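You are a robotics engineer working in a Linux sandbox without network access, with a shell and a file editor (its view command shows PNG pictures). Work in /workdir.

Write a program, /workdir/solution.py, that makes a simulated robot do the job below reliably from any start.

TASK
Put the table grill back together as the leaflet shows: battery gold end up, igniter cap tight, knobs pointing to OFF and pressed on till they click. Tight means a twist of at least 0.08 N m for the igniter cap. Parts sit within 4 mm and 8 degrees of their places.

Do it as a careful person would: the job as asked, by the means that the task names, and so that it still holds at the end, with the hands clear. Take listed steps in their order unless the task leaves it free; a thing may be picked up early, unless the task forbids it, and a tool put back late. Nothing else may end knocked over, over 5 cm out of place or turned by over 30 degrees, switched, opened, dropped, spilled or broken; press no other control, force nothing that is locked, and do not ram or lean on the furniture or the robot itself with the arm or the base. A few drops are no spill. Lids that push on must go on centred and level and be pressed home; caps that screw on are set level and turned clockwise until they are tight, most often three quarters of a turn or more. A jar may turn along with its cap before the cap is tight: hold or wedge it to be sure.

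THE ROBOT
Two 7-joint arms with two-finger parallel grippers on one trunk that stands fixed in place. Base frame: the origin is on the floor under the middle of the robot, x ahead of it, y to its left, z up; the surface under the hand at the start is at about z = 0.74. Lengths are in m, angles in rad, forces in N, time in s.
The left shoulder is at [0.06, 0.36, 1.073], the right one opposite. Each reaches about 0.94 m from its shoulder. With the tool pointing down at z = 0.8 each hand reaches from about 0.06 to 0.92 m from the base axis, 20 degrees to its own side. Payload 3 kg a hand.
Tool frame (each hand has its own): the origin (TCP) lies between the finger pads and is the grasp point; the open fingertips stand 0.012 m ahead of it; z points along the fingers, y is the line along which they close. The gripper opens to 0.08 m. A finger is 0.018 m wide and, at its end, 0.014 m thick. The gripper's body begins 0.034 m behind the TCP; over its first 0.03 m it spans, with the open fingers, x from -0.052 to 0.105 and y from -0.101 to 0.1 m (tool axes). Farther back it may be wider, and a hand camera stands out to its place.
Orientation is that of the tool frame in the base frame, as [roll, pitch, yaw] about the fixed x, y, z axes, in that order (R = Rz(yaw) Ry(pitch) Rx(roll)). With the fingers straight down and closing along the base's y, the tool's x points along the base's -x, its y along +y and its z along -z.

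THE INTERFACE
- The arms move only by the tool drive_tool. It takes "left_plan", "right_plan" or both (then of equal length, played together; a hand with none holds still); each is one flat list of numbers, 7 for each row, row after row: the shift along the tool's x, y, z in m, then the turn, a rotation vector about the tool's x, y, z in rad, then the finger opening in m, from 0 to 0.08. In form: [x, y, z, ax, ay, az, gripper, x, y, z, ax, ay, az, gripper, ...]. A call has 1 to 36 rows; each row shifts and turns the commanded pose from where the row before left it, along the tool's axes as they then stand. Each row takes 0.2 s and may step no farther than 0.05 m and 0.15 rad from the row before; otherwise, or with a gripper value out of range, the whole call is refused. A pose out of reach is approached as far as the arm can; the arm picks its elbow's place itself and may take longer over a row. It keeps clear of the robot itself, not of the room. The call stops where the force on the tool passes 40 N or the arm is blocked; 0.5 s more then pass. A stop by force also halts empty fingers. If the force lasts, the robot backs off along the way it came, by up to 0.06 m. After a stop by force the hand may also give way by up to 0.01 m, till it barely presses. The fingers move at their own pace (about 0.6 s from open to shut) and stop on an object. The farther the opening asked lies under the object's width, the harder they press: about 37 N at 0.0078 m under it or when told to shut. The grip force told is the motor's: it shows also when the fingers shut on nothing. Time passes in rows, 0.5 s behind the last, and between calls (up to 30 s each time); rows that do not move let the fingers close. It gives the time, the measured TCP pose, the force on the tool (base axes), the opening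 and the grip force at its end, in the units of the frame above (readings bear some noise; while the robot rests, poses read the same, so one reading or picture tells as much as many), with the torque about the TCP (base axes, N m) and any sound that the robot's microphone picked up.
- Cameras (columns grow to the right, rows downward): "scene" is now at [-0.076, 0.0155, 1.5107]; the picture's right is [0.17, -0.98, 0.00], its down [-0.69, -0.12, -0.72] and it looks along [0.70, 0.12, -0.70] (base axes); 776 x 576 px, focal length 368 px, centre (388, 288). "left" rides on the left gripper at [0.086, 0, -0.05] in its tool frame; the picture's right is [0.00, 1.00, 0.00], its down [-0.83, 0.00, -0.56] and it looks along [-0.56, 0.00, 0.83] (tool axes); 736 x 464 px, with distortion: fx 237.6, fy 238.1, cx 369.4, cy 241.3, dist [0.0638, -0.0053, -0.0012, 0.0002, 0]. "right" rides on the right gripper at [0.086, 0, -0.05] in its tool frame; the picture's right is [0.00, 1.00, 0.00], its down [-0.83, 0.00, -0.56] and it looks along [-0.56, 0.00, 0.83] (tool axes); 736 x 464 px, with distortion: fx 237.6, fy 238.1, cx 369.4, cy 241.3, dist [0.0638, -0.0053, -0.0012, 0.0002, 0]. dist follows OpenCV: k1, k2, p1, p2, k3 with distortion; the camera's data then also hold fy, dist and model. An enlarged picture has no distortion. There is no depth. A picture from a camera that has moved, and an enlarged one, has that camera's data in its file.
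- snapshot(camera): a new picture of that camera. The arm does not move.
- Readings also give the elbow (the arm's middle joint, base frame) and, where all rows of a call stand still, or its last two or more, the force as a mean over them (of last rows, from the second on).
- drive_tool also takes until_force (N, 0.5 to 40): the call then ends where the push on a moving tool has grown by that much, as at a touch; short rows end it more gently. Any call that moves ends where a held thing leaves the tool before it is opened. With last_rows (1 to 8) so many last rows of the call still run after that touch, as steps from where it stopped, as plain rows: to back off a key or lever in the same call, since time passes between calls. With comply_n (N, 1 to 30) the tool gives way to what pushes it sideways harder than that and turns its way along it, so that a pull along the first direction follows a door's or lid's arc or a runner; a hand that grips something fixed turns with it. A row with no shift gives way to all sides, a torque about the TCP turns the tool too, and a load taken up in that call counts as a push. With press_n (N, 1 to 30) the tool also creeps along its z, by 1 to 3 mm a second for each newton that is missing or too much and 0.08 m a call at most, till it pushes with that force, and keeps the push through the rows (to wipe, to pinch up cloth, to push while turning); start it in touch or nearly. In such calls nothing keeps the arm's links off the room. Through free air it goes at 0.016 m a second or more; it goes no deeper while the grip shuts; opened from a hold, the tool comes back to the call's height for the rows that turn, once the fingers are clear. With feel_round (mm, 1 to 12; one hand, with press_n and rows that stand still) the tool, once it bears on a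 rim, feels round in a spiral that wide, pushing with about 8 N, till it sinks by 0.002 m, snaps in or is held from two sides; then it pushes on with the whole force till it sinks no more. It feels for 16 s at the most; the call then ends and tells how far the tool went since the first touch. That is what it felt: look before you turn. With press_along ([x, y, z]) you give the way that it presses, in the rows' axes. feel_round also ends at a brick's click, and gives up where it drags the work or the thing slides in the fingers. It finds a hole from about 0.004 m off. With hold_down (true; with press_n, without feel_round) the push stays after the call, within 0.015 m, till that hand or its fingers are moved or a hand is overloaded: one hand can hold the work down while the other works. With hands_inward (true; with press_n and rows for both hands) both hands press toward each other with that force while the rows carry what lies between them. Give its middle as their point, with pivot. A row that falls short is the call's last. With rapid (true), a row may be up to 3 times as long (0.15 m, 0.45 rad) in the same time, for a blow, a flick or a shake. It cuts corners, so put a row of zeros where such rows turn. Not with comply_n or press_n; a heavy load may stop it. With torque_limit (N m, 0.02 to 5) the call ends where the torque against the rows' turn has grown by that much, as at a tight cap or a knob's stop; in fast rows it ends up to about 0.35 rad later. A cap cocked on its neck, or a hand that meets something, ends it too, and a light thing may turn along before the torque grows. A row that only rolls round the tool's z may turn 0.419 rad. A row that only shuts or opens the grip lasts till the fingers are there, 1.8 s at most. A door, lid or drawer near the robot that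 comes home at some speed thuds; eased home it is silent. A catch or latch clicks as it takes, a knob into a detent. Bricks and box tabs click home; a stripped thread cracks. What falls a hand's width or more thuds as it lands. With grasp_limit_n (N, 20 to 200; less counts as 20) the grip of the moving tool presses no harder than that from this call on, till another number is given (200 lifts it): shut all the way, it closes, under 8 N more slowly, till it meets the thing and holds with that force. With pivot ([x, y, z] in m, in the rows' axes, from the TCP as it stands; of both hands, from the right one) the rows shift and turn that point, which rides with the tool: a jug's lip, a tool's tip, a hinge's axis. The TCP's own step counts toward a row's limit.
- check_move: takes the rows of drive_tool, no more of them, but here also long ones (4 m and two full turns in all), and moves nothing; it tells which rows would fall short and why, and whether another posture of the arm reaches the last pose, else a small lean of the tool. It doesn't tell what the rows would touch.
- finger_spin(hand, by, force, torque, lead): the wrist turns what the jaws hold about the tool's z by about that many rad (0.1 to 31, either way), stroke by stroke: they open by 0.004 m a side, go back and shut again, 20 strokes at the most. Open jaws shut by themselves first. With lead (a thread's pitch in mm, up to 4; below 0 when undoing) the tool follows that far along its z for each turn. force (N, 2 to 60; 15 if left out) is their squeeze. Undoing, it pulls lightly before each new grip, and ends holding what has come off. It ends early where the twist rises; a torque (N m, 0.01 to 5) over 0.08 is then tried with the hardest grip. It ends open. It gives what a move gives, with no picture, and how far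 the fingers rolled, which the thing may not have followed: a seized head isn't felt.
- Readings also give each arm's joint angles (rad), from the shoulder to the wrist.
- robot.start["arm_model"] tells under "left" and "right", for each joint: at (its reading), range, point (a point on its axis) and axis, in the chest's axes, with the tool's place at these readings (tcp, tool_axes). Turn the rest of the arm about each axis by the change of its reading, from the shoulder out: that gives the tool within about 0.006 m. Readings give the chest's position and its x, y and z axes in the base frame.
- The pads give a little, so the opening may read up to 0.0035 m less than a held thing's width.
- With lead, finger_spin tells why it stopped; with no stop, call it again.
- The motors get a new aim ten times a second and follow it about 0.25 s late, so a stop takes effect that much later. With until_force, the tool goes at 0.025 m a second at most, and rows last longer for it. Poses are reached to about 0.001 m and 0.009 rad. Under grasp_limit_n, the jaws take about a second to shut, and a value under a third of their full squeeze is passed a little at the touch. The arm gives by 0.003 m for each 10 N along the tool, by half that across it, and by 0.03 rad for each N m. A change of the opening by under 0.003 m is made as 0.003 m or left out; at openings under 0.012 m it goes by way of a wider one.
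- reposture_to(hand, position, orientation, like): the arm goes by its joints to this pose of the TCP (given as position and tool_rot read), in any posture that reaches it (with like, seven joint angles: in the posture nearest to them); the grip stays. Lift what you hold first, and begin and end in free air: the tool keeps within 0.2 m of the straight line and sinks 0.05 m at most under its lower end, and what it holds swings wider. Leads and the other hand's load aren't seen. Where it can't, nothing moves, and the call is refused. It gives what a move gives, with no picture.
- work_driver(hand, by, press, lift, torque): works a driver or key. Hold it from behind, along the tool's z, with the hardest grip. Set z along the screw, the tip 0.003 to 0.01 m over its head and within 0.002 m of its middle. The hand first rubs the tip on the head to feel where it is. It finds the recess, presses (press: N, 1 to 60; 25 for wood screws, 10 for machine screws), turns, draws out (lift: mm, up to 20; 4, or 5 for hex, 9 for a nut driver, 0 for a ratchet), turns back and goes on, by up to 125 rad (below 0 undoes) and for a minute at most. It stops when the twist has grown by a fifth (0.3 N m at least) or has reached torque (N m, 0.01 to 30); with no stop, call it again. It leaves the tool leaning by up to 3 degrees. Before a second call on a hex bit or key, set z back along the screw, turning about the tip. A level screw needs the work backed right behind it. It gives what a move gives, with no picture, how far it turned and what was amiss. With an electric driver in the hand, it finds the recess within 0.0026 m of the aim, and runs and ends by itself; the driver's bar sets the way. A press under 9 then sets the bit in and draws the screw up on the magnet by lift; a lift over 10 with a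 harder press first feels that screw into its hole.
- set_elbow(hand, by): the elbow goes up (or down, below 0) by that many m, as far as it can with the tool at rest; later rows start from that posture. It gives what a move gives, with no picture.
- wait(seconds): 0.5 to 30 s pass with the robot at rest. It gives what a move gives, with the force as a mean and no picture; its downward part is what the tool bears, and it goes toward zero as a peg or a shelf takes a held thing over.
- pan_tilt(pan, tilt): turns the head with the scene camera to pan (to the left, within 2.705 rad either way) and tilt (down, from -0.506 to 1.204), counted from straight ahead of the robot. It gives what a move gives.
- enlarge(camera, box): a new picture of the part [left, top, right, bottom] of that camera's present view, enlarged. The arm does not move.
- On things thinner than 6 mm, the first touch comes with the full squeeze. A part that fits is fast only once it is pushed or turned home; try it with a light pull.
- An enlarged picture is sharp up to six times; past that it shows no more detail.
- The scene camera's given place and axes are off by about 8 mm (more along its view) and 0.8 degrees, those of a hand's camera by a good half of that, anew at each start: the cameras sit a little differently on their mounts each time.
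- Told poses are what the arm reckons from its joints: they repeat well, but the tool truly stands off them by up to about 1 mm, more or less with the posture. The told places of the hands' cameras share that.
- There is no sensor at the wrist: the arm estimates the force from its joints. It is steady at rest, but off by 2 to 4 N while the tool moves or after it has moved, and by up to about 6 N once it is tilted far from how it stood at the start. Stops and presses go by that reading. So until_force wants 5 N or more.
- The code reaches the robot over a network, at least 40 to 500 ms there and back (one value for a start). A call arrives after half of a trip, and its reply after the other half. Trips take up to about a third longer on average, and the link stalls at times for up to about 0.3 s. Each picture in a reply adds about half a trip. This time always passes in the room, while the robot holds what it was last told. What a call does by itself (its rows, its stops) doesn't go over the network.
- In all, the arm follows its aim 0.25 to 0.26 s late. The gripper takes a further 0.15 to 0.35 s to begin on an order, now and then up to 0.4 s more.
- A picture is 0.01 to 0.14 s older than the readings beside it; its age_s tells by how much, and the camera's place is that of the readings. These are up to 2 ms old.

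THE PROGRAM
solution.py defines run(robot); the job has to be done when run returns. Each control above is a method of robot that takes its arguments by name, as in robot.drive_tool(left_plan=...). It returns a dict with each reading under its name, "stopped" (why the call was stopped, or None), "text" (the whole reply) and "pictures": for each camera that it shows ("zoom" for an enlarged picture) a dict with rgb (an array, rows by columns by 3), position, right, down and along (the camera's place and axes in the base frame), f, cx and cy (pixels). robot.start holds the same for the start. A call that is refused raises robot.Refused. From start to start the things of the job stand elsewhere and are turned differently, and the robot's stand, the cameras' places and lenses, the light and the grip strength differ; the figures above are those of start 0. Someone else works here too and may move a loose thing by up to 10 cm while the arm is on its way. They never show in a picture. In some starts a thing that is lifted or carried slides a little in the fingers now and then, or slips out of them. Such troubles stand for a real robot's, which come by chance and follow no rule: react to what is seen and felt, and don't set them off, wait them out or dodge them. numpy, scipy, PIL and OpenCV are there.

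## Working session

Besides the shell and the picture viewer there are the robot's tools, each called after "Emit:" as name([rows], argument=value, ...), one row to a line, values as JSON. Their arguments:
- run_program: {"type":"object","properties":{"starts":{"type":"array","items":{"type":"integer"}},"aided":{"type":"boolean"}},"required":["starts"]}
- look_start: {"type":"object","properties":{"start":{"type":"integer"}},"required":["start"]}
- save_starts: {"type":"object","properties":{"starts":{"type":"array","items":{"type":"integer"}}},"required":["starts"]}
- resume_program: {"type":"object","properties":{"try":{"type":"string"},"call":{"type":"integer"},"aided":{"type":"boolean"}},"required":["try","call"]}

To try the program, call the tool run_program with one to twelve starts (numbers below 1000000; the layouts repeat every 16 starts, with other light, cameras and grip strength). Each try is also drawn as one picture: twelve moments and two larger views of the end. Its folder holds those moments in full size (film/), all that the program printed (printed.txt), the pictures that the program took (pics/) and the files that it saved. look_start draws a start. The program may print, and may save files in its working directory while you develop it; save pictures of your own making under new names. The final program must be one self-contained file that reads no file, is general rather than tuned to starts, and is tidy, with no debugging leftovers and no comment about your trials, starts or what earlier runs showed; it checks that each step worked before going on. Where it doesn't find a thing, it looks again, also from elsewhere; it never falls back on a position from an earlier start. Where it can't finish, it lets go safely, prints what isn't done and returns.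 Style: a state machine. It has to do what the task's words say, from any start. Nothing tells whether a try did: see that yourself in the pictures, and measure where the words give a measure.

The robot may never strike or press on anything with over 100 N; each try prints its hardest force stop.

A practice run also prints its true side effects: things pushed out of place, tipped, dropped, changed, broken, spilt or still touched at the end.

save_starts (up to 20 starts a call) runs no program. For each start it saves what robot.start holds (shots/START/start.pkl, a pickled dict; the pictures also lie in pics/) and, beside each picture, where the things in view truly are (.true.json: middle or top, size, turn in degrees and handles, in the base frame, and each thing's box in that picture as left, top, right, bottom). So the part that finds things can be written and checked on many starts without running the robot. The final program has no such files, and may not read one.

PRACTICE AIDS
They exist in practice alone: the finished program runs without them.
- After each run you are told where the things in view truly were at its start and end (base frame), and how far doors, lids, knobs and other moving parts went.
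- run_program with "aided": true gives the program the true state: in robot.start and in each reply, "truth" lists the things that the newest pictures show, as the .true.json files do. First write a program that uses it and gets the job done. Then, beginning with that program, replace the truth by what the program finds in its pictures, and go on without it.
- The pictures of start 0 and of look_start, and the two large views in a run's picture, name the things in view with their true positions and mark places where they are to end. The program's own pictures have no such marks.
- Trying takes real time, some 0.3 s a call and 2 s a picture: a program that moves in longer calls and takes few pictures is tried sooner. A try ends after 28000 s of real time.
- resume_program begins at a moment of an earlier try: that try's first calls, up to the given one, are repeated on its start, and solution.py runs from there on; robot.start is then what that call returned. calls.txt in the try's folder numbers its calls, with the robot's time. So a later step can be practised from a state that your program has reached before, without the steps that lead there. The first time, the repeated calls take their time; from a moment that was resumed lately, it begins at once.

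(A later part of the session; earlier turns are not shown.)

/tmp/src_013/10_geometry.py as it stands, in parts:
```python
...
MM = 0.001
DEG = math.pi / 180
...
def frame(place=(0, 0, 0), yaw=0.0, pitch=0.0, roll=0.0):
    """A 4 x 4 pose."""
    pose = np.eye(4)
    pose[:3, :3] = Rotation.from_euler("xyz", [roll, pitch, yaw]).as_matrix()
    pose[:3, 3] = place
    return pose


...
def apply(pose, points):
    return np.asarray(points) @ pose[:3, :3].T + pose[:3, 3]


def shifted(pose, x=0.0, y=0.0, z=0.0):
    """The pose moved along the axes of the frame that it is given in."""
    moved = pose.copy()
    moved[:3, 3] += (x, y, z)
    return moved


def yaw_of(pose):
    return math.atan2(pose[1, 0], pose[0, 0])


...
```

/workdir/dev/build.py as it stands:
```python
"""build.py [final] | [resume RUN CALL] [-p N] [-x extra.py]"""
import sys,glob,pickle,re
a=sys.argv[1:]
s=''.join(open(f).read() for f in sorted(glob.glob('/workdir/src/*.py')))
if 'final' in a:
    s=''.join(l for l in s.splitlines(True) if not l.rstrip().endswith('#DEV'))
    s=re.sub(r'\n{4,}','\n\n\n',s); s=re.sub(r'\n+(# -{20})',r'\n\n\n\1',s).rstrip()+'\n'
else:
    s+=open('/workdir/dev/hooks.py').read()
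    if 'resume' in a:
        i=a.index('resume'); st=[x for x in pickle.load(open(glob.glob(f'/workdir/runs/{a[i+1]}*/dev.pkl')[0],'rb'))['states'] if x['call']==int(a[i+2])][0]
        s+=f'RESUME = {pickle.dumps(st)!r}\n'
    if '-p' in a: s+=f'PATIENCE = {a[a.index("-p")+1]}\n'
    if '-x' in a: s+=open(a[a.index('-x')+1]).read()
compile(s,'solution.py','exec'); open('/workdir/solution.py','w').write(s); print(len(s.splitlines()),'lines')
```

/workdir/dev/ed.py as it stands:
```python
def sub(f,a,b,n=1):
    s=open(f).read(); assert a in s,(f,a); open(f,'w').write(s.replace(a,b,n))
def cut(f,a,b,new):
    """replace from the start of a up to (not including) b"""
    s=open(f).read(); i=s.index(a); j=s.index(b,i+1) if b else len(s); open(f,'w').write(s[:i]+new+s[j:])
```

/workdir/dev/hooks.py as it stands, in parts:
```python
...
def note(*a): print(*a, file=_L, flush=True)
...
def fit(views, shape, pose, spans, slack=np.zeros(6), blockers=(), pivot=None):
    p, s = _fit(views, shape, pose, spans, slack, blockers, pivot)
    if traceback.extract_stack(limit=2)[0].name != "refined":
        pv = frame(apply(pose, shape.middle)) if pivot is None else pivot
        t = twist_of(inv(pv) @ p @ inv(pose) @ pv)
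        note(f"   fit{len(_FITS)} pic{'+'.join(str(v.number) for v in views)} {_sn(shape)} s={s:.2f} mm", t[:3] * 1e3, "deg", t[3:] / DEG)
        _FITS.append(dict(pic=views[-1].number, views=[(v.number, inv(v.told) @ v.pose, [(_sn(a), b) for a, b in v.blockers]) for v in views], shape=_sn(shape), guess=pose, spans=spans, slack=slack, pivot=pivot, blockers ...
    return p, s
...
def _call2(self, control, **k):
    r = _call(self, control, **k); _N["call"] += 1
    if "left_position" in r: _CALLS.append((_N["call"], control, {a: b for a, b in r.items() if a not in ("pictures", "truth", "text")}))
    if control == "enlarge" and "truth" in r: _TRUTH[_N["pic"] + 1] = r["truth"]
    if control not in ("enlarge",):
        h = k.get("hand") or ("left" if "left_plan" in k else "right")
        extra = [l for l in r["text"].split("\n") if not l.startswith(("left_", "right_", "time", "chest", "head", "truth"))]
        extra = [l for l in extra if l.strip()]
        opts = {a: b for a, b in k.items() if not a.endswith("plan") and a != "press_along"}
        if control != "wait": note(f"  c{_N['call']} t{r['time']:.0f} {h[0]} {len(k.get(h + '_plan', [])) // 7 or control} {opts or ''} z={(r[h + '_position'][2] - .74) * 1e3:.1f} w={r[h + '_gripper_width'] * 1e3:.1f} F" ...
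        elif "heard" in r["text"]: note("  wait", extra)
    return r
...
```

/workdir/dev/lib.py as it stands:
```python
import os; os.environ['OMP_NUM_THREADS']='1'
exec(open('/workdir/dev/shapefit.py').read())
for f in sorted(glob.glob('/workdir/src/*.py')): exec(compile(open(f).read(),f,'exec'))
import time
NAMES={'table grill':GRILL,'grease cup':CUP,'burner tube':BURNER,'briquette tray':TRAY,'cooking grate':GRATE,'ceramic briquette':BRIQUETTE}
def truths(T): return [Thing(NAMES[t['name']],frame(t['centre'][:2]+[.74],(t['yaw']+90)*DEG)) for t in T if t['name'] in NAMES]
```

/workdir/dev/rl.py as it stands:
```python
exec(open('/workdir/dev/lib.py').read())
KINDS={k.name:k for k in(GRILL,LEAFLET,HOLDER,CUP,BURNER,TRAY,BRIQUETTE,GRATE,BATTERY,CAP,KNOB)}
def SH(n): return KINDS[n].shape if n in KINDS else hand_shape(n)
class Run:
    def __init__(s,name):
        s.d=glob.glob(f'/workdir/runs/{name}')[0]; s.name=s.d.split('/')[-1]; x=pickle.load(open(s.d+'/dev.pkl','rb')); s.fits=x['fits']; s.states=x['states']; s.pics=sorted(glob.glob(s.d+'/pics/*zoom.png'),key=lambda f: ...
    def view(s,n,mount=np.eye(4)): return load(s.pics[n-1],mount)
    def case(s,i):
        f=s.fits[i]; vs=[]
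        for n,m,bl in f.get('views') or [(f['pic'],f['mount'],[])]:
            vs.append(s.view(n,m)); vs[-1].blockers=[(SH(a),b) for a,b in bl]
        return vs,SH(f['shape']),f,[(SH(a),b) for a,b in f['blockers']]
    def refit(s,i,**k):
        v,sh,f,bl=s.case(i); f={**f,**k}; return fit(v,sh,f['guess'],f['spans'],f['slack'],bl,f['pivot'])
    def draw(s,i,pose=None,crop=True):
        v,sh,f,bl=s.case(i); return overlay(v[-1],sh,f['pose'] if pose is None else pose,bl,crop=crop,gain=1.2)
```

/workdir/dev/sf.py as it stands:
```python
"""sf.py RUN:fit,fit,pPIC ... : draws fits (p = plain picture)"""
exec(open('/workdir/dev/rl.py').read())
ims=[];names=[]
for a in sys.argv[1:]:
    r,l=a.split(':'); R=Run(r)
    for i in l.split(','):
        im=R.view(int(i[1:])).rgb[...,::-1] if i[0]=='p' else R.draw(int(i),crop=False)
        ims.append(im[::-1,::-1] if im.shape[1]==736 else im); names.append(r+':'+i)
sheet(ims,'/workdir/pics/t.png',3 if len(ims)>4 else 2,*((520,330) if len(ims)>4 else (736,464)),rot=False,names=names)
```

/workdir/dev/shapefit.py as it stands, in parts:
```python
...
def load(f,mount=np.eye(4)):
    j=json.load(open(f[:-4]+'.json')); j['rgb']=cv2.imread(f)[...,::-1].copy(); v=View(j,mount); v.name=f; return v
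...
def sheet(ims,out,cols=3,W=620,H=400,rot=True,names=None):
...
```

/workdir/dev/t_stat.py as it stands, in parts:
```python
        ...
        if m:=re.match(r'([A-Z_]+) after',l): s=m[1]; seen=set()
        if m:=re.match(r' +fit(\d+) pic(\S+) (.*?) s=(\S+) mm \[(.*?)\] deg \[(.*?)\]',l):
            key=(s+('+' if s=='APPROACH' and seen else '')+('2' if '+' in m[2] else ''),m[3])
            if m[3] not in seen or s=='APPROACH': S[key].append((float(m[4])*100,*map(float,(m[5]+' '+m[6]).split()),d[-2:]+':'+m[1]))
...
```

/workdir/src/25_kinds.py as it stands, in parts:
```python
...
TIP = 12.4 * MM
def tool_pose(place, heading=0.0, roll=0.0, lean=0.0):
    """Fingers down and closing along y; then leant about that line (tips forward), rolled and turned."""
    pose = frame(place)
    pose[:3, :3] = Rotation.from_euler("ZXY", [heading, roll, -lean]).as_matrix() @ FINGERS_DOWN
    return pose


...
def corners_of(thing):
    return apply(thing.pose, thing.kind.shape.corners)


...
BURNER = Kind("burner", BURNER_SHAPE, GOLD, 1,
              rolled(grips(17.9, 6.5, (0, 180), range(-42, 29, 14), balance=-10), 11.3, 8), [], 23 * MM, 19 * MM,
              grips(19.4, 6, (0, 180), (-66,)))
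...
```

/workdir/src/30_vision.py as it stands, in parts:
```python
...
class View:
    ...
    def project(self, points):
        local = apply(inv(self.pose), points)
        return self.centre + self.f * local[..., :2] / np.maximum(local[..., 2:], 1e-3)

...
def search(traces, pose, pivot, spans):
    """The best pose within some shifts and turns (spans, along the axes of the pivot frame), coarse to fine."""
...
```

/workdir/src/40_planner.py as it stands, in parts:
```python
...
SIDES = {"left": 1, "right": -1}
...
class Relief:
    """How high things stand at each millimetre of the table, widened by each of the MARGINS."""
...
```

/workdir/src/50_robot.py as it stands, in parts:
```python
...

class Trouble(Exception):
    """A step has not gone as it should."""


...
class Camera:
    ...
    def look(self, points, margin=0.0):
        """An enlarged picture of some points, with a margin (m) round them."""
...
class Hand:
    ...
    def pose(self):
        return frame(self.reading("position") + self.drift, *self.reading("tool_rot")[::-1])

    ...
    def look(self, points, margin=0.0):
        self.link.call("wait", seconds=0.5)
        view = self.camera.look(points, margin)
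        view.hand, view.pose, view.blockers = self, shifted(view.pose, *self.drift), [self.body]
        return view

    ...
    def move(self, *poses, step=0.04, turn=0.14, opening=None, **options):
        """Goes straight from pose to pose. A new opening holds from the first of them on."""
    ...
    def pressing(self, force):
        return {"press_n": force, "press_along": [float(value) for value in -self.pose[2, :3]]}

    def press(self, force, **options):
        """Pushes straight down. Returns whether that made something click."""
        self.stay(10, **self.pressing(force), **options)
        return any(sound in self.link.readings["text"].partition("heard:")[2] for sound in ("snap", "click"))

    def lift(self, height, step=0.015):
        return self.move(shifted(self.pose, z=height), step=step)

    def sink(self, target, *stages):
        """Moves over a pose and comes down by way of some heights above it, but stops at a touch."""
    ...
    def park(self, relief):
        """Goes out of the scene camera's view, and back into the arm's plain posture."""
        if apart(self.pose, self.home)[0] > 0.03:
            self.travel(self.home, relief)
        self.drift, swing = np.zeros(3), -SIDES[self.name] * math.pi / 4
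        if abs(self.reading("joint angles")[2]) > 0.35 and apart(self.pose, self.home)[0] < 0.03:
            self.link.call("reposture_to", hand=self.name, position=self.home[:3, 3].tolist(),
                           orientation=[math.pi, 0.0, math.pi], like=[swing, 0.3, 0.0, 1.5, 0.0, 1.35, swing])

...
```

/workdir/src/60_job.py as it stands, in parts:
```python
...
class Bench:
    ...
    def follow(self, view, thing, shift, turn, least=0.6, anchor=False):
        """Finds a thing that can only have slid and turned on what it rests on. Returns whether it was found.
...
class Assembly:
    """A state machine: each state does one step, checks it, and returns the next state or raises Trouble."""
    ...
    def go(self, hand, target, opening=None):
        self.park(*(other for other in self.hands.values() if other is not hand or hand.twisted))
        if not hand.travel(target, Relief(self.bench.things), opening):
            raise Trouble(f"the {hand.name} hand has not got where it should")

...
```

View /workdir/runs/015_start37/film.png

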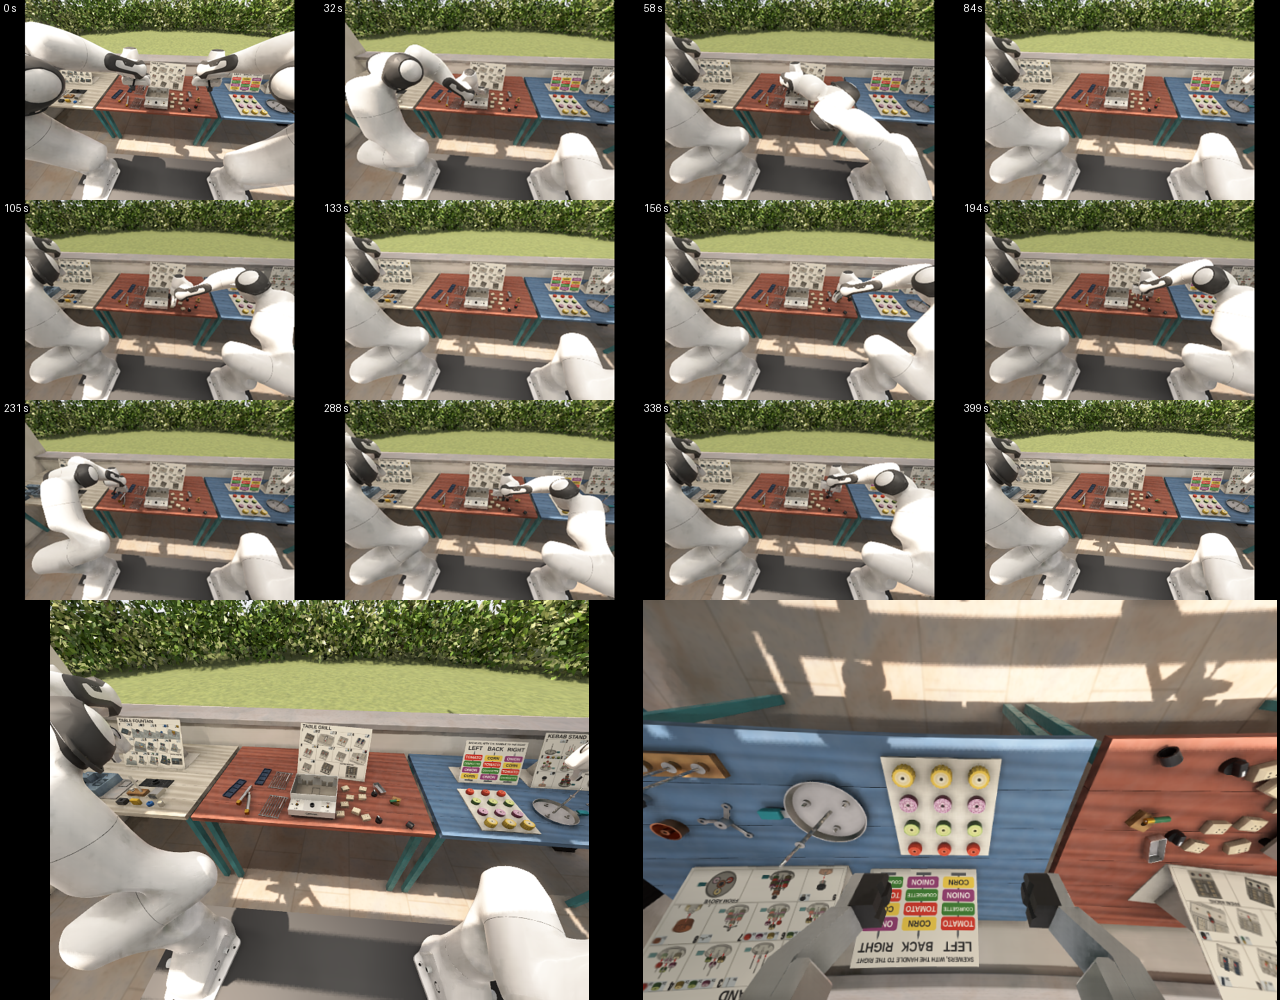

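```bash
cd /workdir && cat > /tmp/a.py <<'E'
import pickle,numpy as np
np.set_printoptions(precision=2,suppress=True)
x=pickle.load(open('runs/015_start34/dev.pkl','rb'))
for c in x['calls'][:4]: print(c[0],c[1],np.array(c[2]['left_joint angles']),np.array(c[2]['right_joint angles']))
import glob
s=pickle.load(open(sorted(glob.glob('shots/*/start.pkl'))[0],'rb'))
for h in ('left','right'):
    m=s['arm_model'][h]
    js=m['joints'] if 'joints' in m else m
    for j in js: print(h,np.array(j['at']),np.array(j['range']),np.array(j['point']),np.array(j['axis']))
E
python3 /tmp/a.py
```

```text
1 drive_tool [-0.38  0.22 -0.45  1.69  0.1   1.26 -0.85] [ 0.13 -0.22  0.12  2.26  0.03  1.1   0.24]
2 reposture_to [-0.76  0.2  -0.03  1.68  0.01  1.26 -0.79] [ 0.13 -0.22  0.12  2.26  0.03  1.1   0.24]
3 drive_tool [-0.76  0.2  -0.03  1.68  0.01  1.26 -0.79] [-0.35  0.23 -0.48  1.68  0.11  1.26 -0.85]
4 reposture_to [-0.76  0.2  -0.03  1.68  0.01  1.26 -0.79] [ 1.27 -1.04 -1.42  1.61 -1.04  1.68 -0.2 ]Traceback (most recent call last):
  File "/tmp/a.py", line 10, in <module>
    for j in js: print(h,np.array(j['at']),np.array(j['range']),np.array(j['point']),np.array(j['axis']))
                                  ~^^^^^^
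TypeError: string indices must be integers, not 'str'
```

```bash
cd /workdir && python3 - <<'E'
exec(open('dev/ed.py').read())
f='src/50_robot.py'
sub(f,"        self.drift, swing = np.zeros(3), -SIDES[self.name] * math.pi / 4\n","        self.drift = np.zeros(3)\n")
sub(f,"like=[swing, 0.3, 0.0, 1.5, 0.0, 1.35, swing])","like=PLAIN_POSTURE)")
sub(f,"class Trouble(Exception):","PLAIN_POSTURE = [-0.8, 0.2, 0.0, 1.7, 0.0, 1.25, -0.8]  # of a parked arm, elbow up\n\n\nclass Trouble(Exception):")
sub('dev/hooks.py','and a != "press_along"}','and a not in ("press_along", "position", "orientation", "like")}')
E
python3 dev/sf.py 015_start34:p19,p21,p23,p25,p27,p29,p31,p33,p35
```

```text
(no output)
```

View /workdir/pics/t.png

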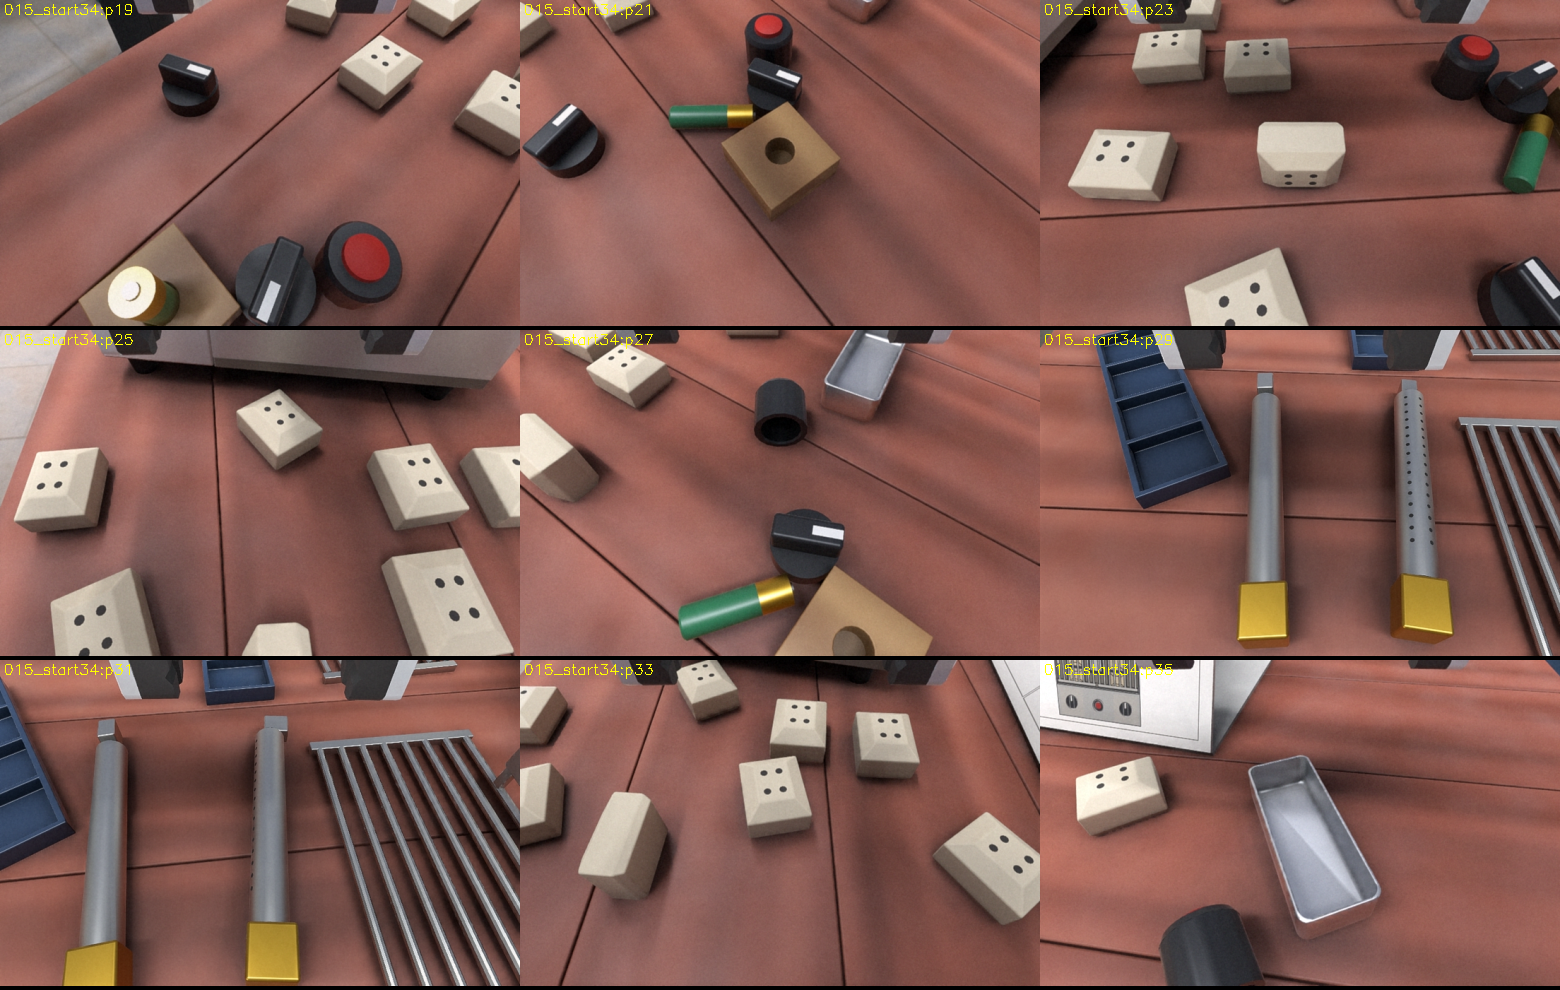

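```bash
cd /workdir && python3 dev/sf.py 015_start36:p23,p25,p33 015_start37:p20,p24,p31 015_start39:p18,p24,p30
```

```text
(no output)
```

View /workdir/pics/t.png

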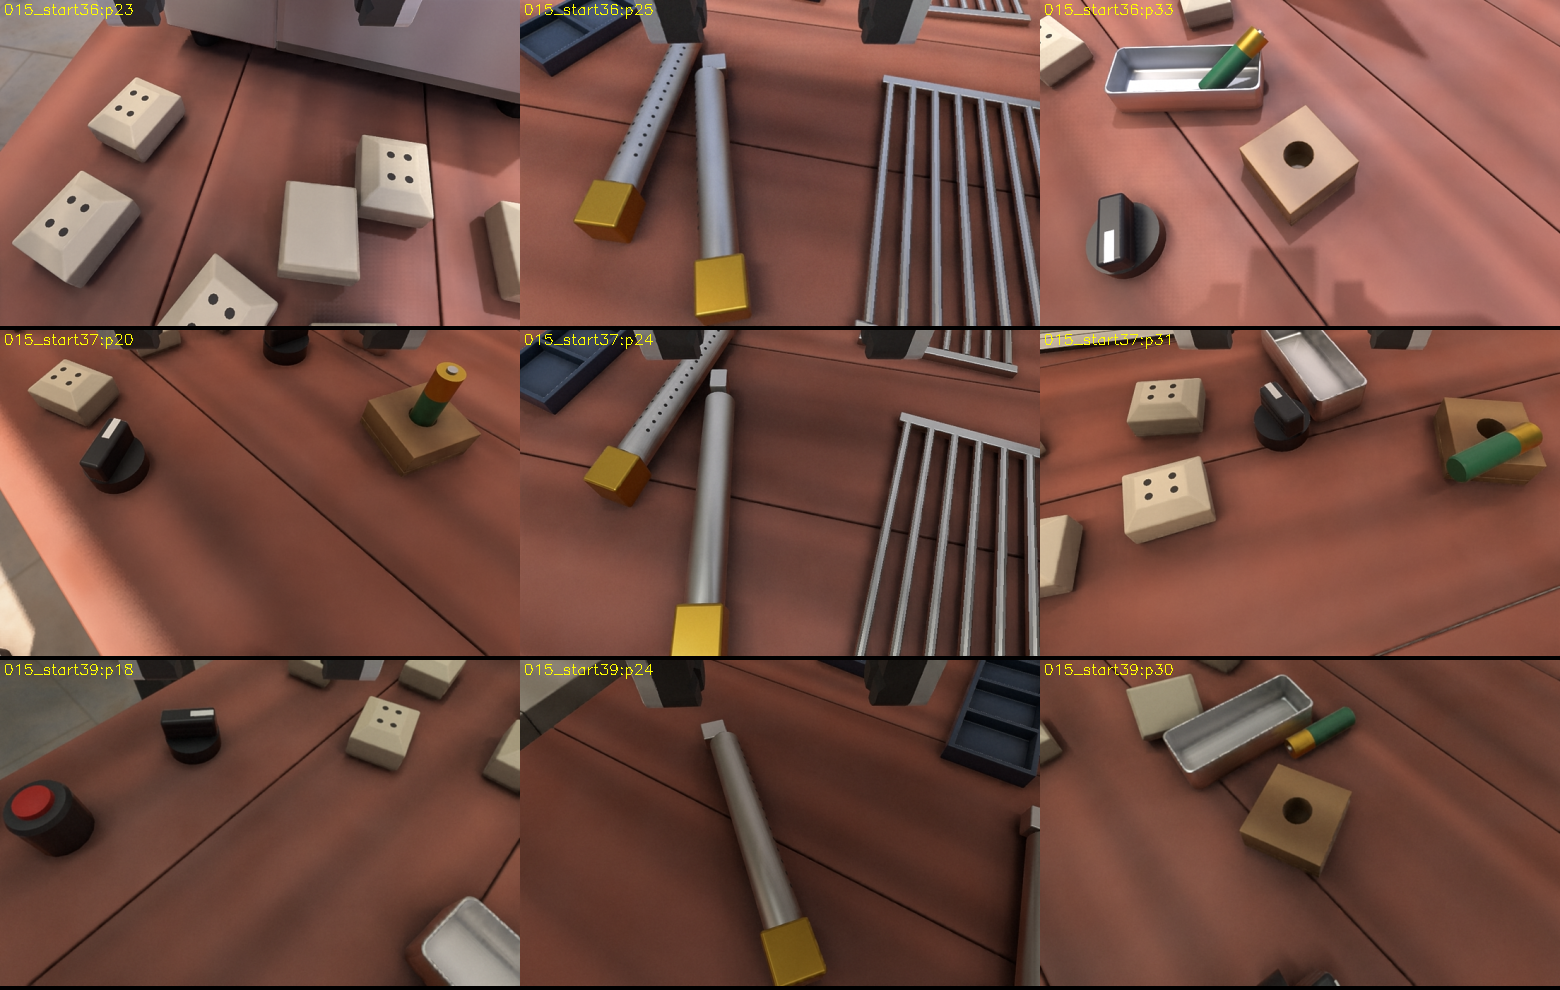

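```bash
cd /workdir && cat > dev/x_roll.py <<'E'

def _roll(self):
    b = self.bench
    for thing, x, dirs in zip(sorted([t for t in b.things if t.kind is BURNER], key=lambda t: t.pose[1, 3]), (-40, 40), ((1, -1, 1), (-1, 1, 1))):
        h = self.hands["left"]; rel = Relief(b.things)
        for d in dirs:
            side = thing.pose[:3, 1] * np.sign(thing.pose[1, 1]) * d
            top = apply(thing.pose, [x * MM, 0, 0.019]) - 0.006 * side
            tool = tool_pose(top, yaw_of(thing.pose) + (math.pi if thing.pose[0, 0] < 0 else 0)) @ frame([0, 0, -TIP])
            self.go(h, shifted(tool, z=0.06), 0.0)
            h.look(corners_of(thing), 0.04); note("BEFORE pic", _N["pic"])
            h.sink(tool, 0.008, -0.002); h.press(8)
            for k in range(4):
                h.move(shifted(h.pose, *0.008 * side), step=0.002, **h.pressing(8))
            h.lift(0.06)
            v = h.look(corners_of(thing), 0.04); note("AFTER pic", _N["pic"])
            thing.pose = shifted(thing.pose, *0.025 * side); b.follow(v, thing, 0.015, 0.4, 0.3)
_roll.__name__ = "choose"; Assembly.choose = _roll
E
python3 - <<'E'
import pickle
x=pickle.load(open('/workdir/runs/015_start34/dev.pkl','rb'))
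print([s['call'] for s in x['states']]); print([(n,p[:2,3].round(3)) for n,p in x['states'][-1]['things'] if n in('burner','grate','tray')])
E
tail -3 runs/015_start34/calls.txt | cut -c1-150
```

```text
[201]
[('grate', array([0.928, 0.252])), ('tray', array([0.922, 0.37 ])), ('burner', array([0.733, 0.377])), ('burner', array([0.74, 0.46])), ('grate', array([0.707, 0.293])), ('tray', array([0.814, 0.536]))]
199 412.7 s enlarge
200 413.5 s enlarge
201 413.8 s enlarge
```

```bash
cd /workdir && python3 dev/build.py resume 015_start34 201 -x dev/x_roll.py
```

```text
1914 lines
```

Emit:
resume_program(try="015_start34", call=201, aided=true)

```text
start 34: the program ran to its end; ended at 546 s after 85 calls; force stops 0; side effects: none; picture: runs/016_start34/film.png
truly, at the start (base frame, m): table grill middle [0.766, 0.048, 0.788], turned -109.0 degrees; grease cup middle [0.854, -0.342, 0.751], turned -87.0 degrees; burner tube middle [0.738, 0.383, 0.75], turned -101.0 degrees; briquette tray middle [0.922, 0.371, 0.746], turned -93.0 degrees; cooking grate middle [0.707, 0.293, 0.757], turned -95.0 degrees; ceramic briquette middle [0.598, -0.117, 0.752], turned -95.0 degrees; ceramic briquette middle [0.699, -0.134, 0.752], turned -101.0 degrees; ceramic briquette middle [0.778, -0.151, 0.752], turned -91.0 degrees; ceramic briquette middle [0.829, -0.161, 0.752], turned -98.0 degrees; burner tube middle [0.739, 0.444, 0.75], turned -92.0 degrees; briquette tray middle [0.814, 0.537, 0.746], turned -66.0 degrees; cooking grate middle [0.93, 0.252, 0.757], turned -92.0 degrees; ceramic briquette middle [0.624, -0.192, 0.752], turned -76.0 degrees; ceramic briquette middle [0.692, -0.223, 0.752], turned -98.0 degrees; ceramic briquette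 middle [0.762, -0.207, 0.752], turned -94.0 degrees; ceramic briquette middle [0.862, -0.242, 0.752], turned -60.0 degrees
truly, at the end (base frame, m): table grill middle [0.766, 0.048, 0.788], turned -109.0 degrees; grease cup middle [0.84, -0.346, 0.751], turned -68.0 degrees; burner tube middle [0.743, 0.405, 0.75], turned -11.0 degrees; briquette tray middle [0.922, 0.371, 0.746], turned -93.0 degrees; cooking grate middle [0.707, 0.293, 0.757], turned -95.0 degrees; ceramic briquette middle [0.598, -0.117, 0.752], turned -95.0 degrees; ceramic briquette middle [0.717, -0.098, 0.752], turned -66.0 degrees; ceramic briquette middle [0.779, -0.145, 0.752], turned -100.0 degrees; ceramic briquette middle [0.829, -0.161, 0.752], turned -98.0 degrees; burner tube middle [0.74, 0.481, 0.75], turned 178.0 degrees; briquette tray middle [0.813, 0.541, 0.746], turned -69.0 degrees; cooking grate middle [0.93, 0.252, 0.757], turned -92.0 degrees; ceramic briquette middle [0.624, -0.192, 0.752], turned -76.0 degrees; ceramic briquette middle [0.687, -0.223, 0.756], turned -98.0 degrees; ceramic briquette middle [0.759, -0.195, 0.752], turned -84.0 degrees; ceramic briquette middle [0.862, -0.242, 0.752], turned -60.0 degrees
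Not fitted: grease cup, burner, burner, tray, tray, briquette, briquette, briquette, briquette, briquette, briquette, briquette, briquette, grate, grate, battery, igniter cap, knob, knob.
```

```bash
cd /workdir && grep -E "BEFORE|AFTER" runs/016_start34/log.txt | tr '\n' ' '; python3 dev/lg.py 016_start34 202 216 | cut -c1-130; cat > /tmp/a.py <<'E'
exec(open('/workdir/dev/rl.py').read())
R=Run('016_start34'); print(len(R.pics))
ims=[cv2.imread(f)[::-1,::-1] for f in R.pics[-14:-2]]
sheet(ims,'/workdir/pics/t.png',4,390,246,rot=False,names=[f'{i//2} '+('after' if i%2 else 'before') for i in range(12)])
E
python3 /tmp/a.py
```

```text
BEFORE pic 1 AFTER pic 2 BEFORE pic 3 AFTER pic 4 BEFORE pic 5 AFTER pic 6 BEFORE pic 7 AFTER pic 8 BEFORE pic 9 AFTER pic 10 BEFORE pic 11 AFTER pic 12 
 c202 t420 r reposture_to {'hand': 'right'} z=380.2 w=65.7 F [0.1 1.4 -0.1] e1.37 j3=0
 c203 t425 l 18 z=91.7 w=0 F [2.8 -1.3 -1.5] e1.29 j3=0.1 err [0.8 0.3 0.3] [1.0 5.0 4.]
BEFORE pic 1
 c206 t430 l 12 uf z=39.3 w=0 F [2.0 -0.1 -0.8] e1.26 j3=0.1 err [0.1 0 -0.1] [-7.0 -4.0 4.]
 c207 t431 l 5 uf z=31.2 w=0 F [3.0 0.1 3.5] e1.26 j3=0.1 err [0.8 -0.3 1.8] [2.0 3.0 -5.]
 c208 t434 l 10 {'press_n': 8} z=31.0 w=0 F [-1.4 0.4 9.0 ] e1.26 j3=0.1
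 c209 t436 l 5 {'press_n': 8} z=31.1 w=0 F [-0.5 -3.3 7.7] e1.25 j3=0.1 err [0.2 -2.4 0.1] [-3.0 -3.0 -1.]
 c210 t437 l 5 {'press_n': 8} z=31.0 w=0 F [-1.4 -3.9 10.1] e1.25 j3=0.1 err [0.1 0 -0.1] [0 0 -2.]
 c211 t439 l 4 {'press_n': 8} z=31.1 w=0 F [0.9 -3.7 9.2] e1.25 j3=0.1 err [0.5 0.5 0.1] [2.0 0 2.]
 c212 t440 l 4 {'press_n': 8} z=31.1 w=0 F [0.3 -4.0 7.4] e1.25 j3=0.1 err [-0.3 -0.5 0 ] [-2.0 0 -2.]
 c213 t442 l 4 z=86.9 w=0 F [0.8 -0.5 -0.9] e1.28 j3=0.1 err [-1.0 2.0 -4.2] [-1.0 2.0 3.]
AFTER pic 2
 fit0 pic2 burner s=0.75 mm [3.3 5.3 -0.4] deg [0 0 0.5]
 c216 t445 l 5 z=91.0 w=0 F [0.6 0 -0.8] e1.28 j3=0.1 err [0.3 -0.3 -0.4] [2.0 0 -0.]
BEFORE pic 3
15
```

View /workdir/pics/t.png

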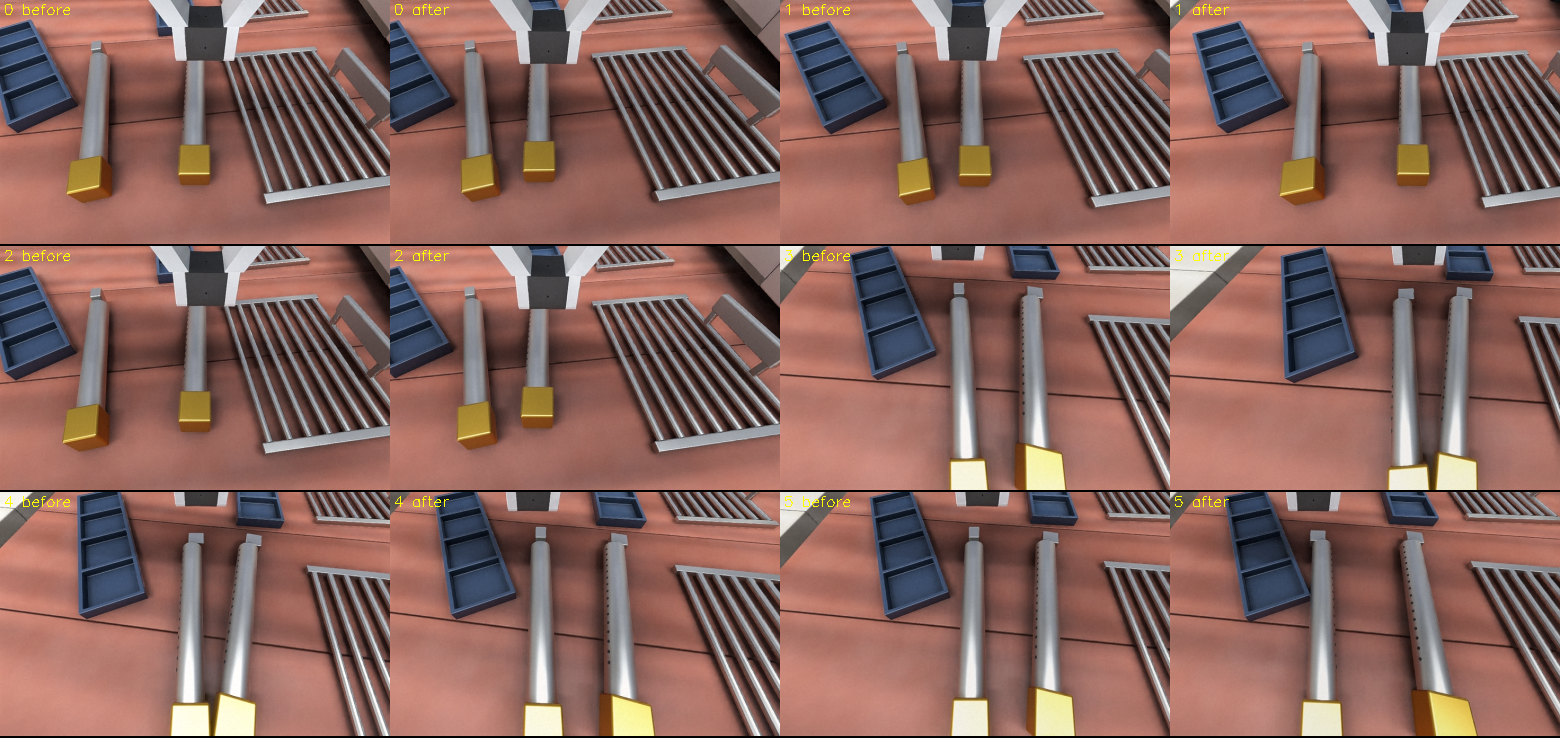

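```bash
cd /workdir && cat > /tmp/a.py <<'E'
exec(open('/workdir/dev/rl.py').read())
s=pickle.load(open(sorted(glob.glob('shots/*/start.pkl'))[0],'rb'))
m=s['arm_model']['left']; print({k:np.round(v,2).tolist() for k,v in m.items() if k in('range','at')})
import re
ims=[]
for r in ('014_start17','014_start22','014_start24','014_start18'):
    R=Run(r); L=open(R.d+'/log.txt').read().split('\n')
    for i,l in enumerate(L):
        if l.startswith('APPROACH'):
            f=[x for x in L[i:i+14] if ' fit' in x][:1]
            if f and ' burner ' in f[0]:
                n=int(re.search(r'fit(\d+)',f[0])[1]); v,sh,F,bl=R.case(n); v=v[0]
                x,a=np.meshgrid(np.arange(-60,66,0.15),np.arange(-70,70,1.5)*DEG)
                P=np.dstack([x,8.9*np.sin(a),11.9+8.9*np.cos(a)])*MM
                im=cv2.remap(v.rgb,np.float32(v.project(apply(F['pose'],P))),None,cv2.INTER_LINEAR)[...,::-1].copy()
                for k in range(-60,66,10): cv2.line(im,(round((k+60)/.15),0),(round((k+60)/.15),6+6*(k==0)),(0,255,255))
                cv2.putText(im,f'{r[-2:]} {n} {F["support"]:.2f}',(0,88),0,.45,(0,255,255)); ims.append(im)
print(len(ims)); ims=ims[:2]+ims[-14:]
cv2.imwrite('pics/t.png',np.hstack([np.vstack(ims[:8]),np.vstack(ims[-8:])]))
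E
python3 /tmp/a.py
```

```text
{'at': [0.05, -0.14, 0.06, 2.23, 0.01, 1.06, 0.1], 'range': [[-2.86, 2.86], [-1.73, 1.73], [-2.86, 2.86], [0.1, 3.04], [-2.86, 2.86], [-0.58, 3.12], [-3.65, 2.08]]}
10
```

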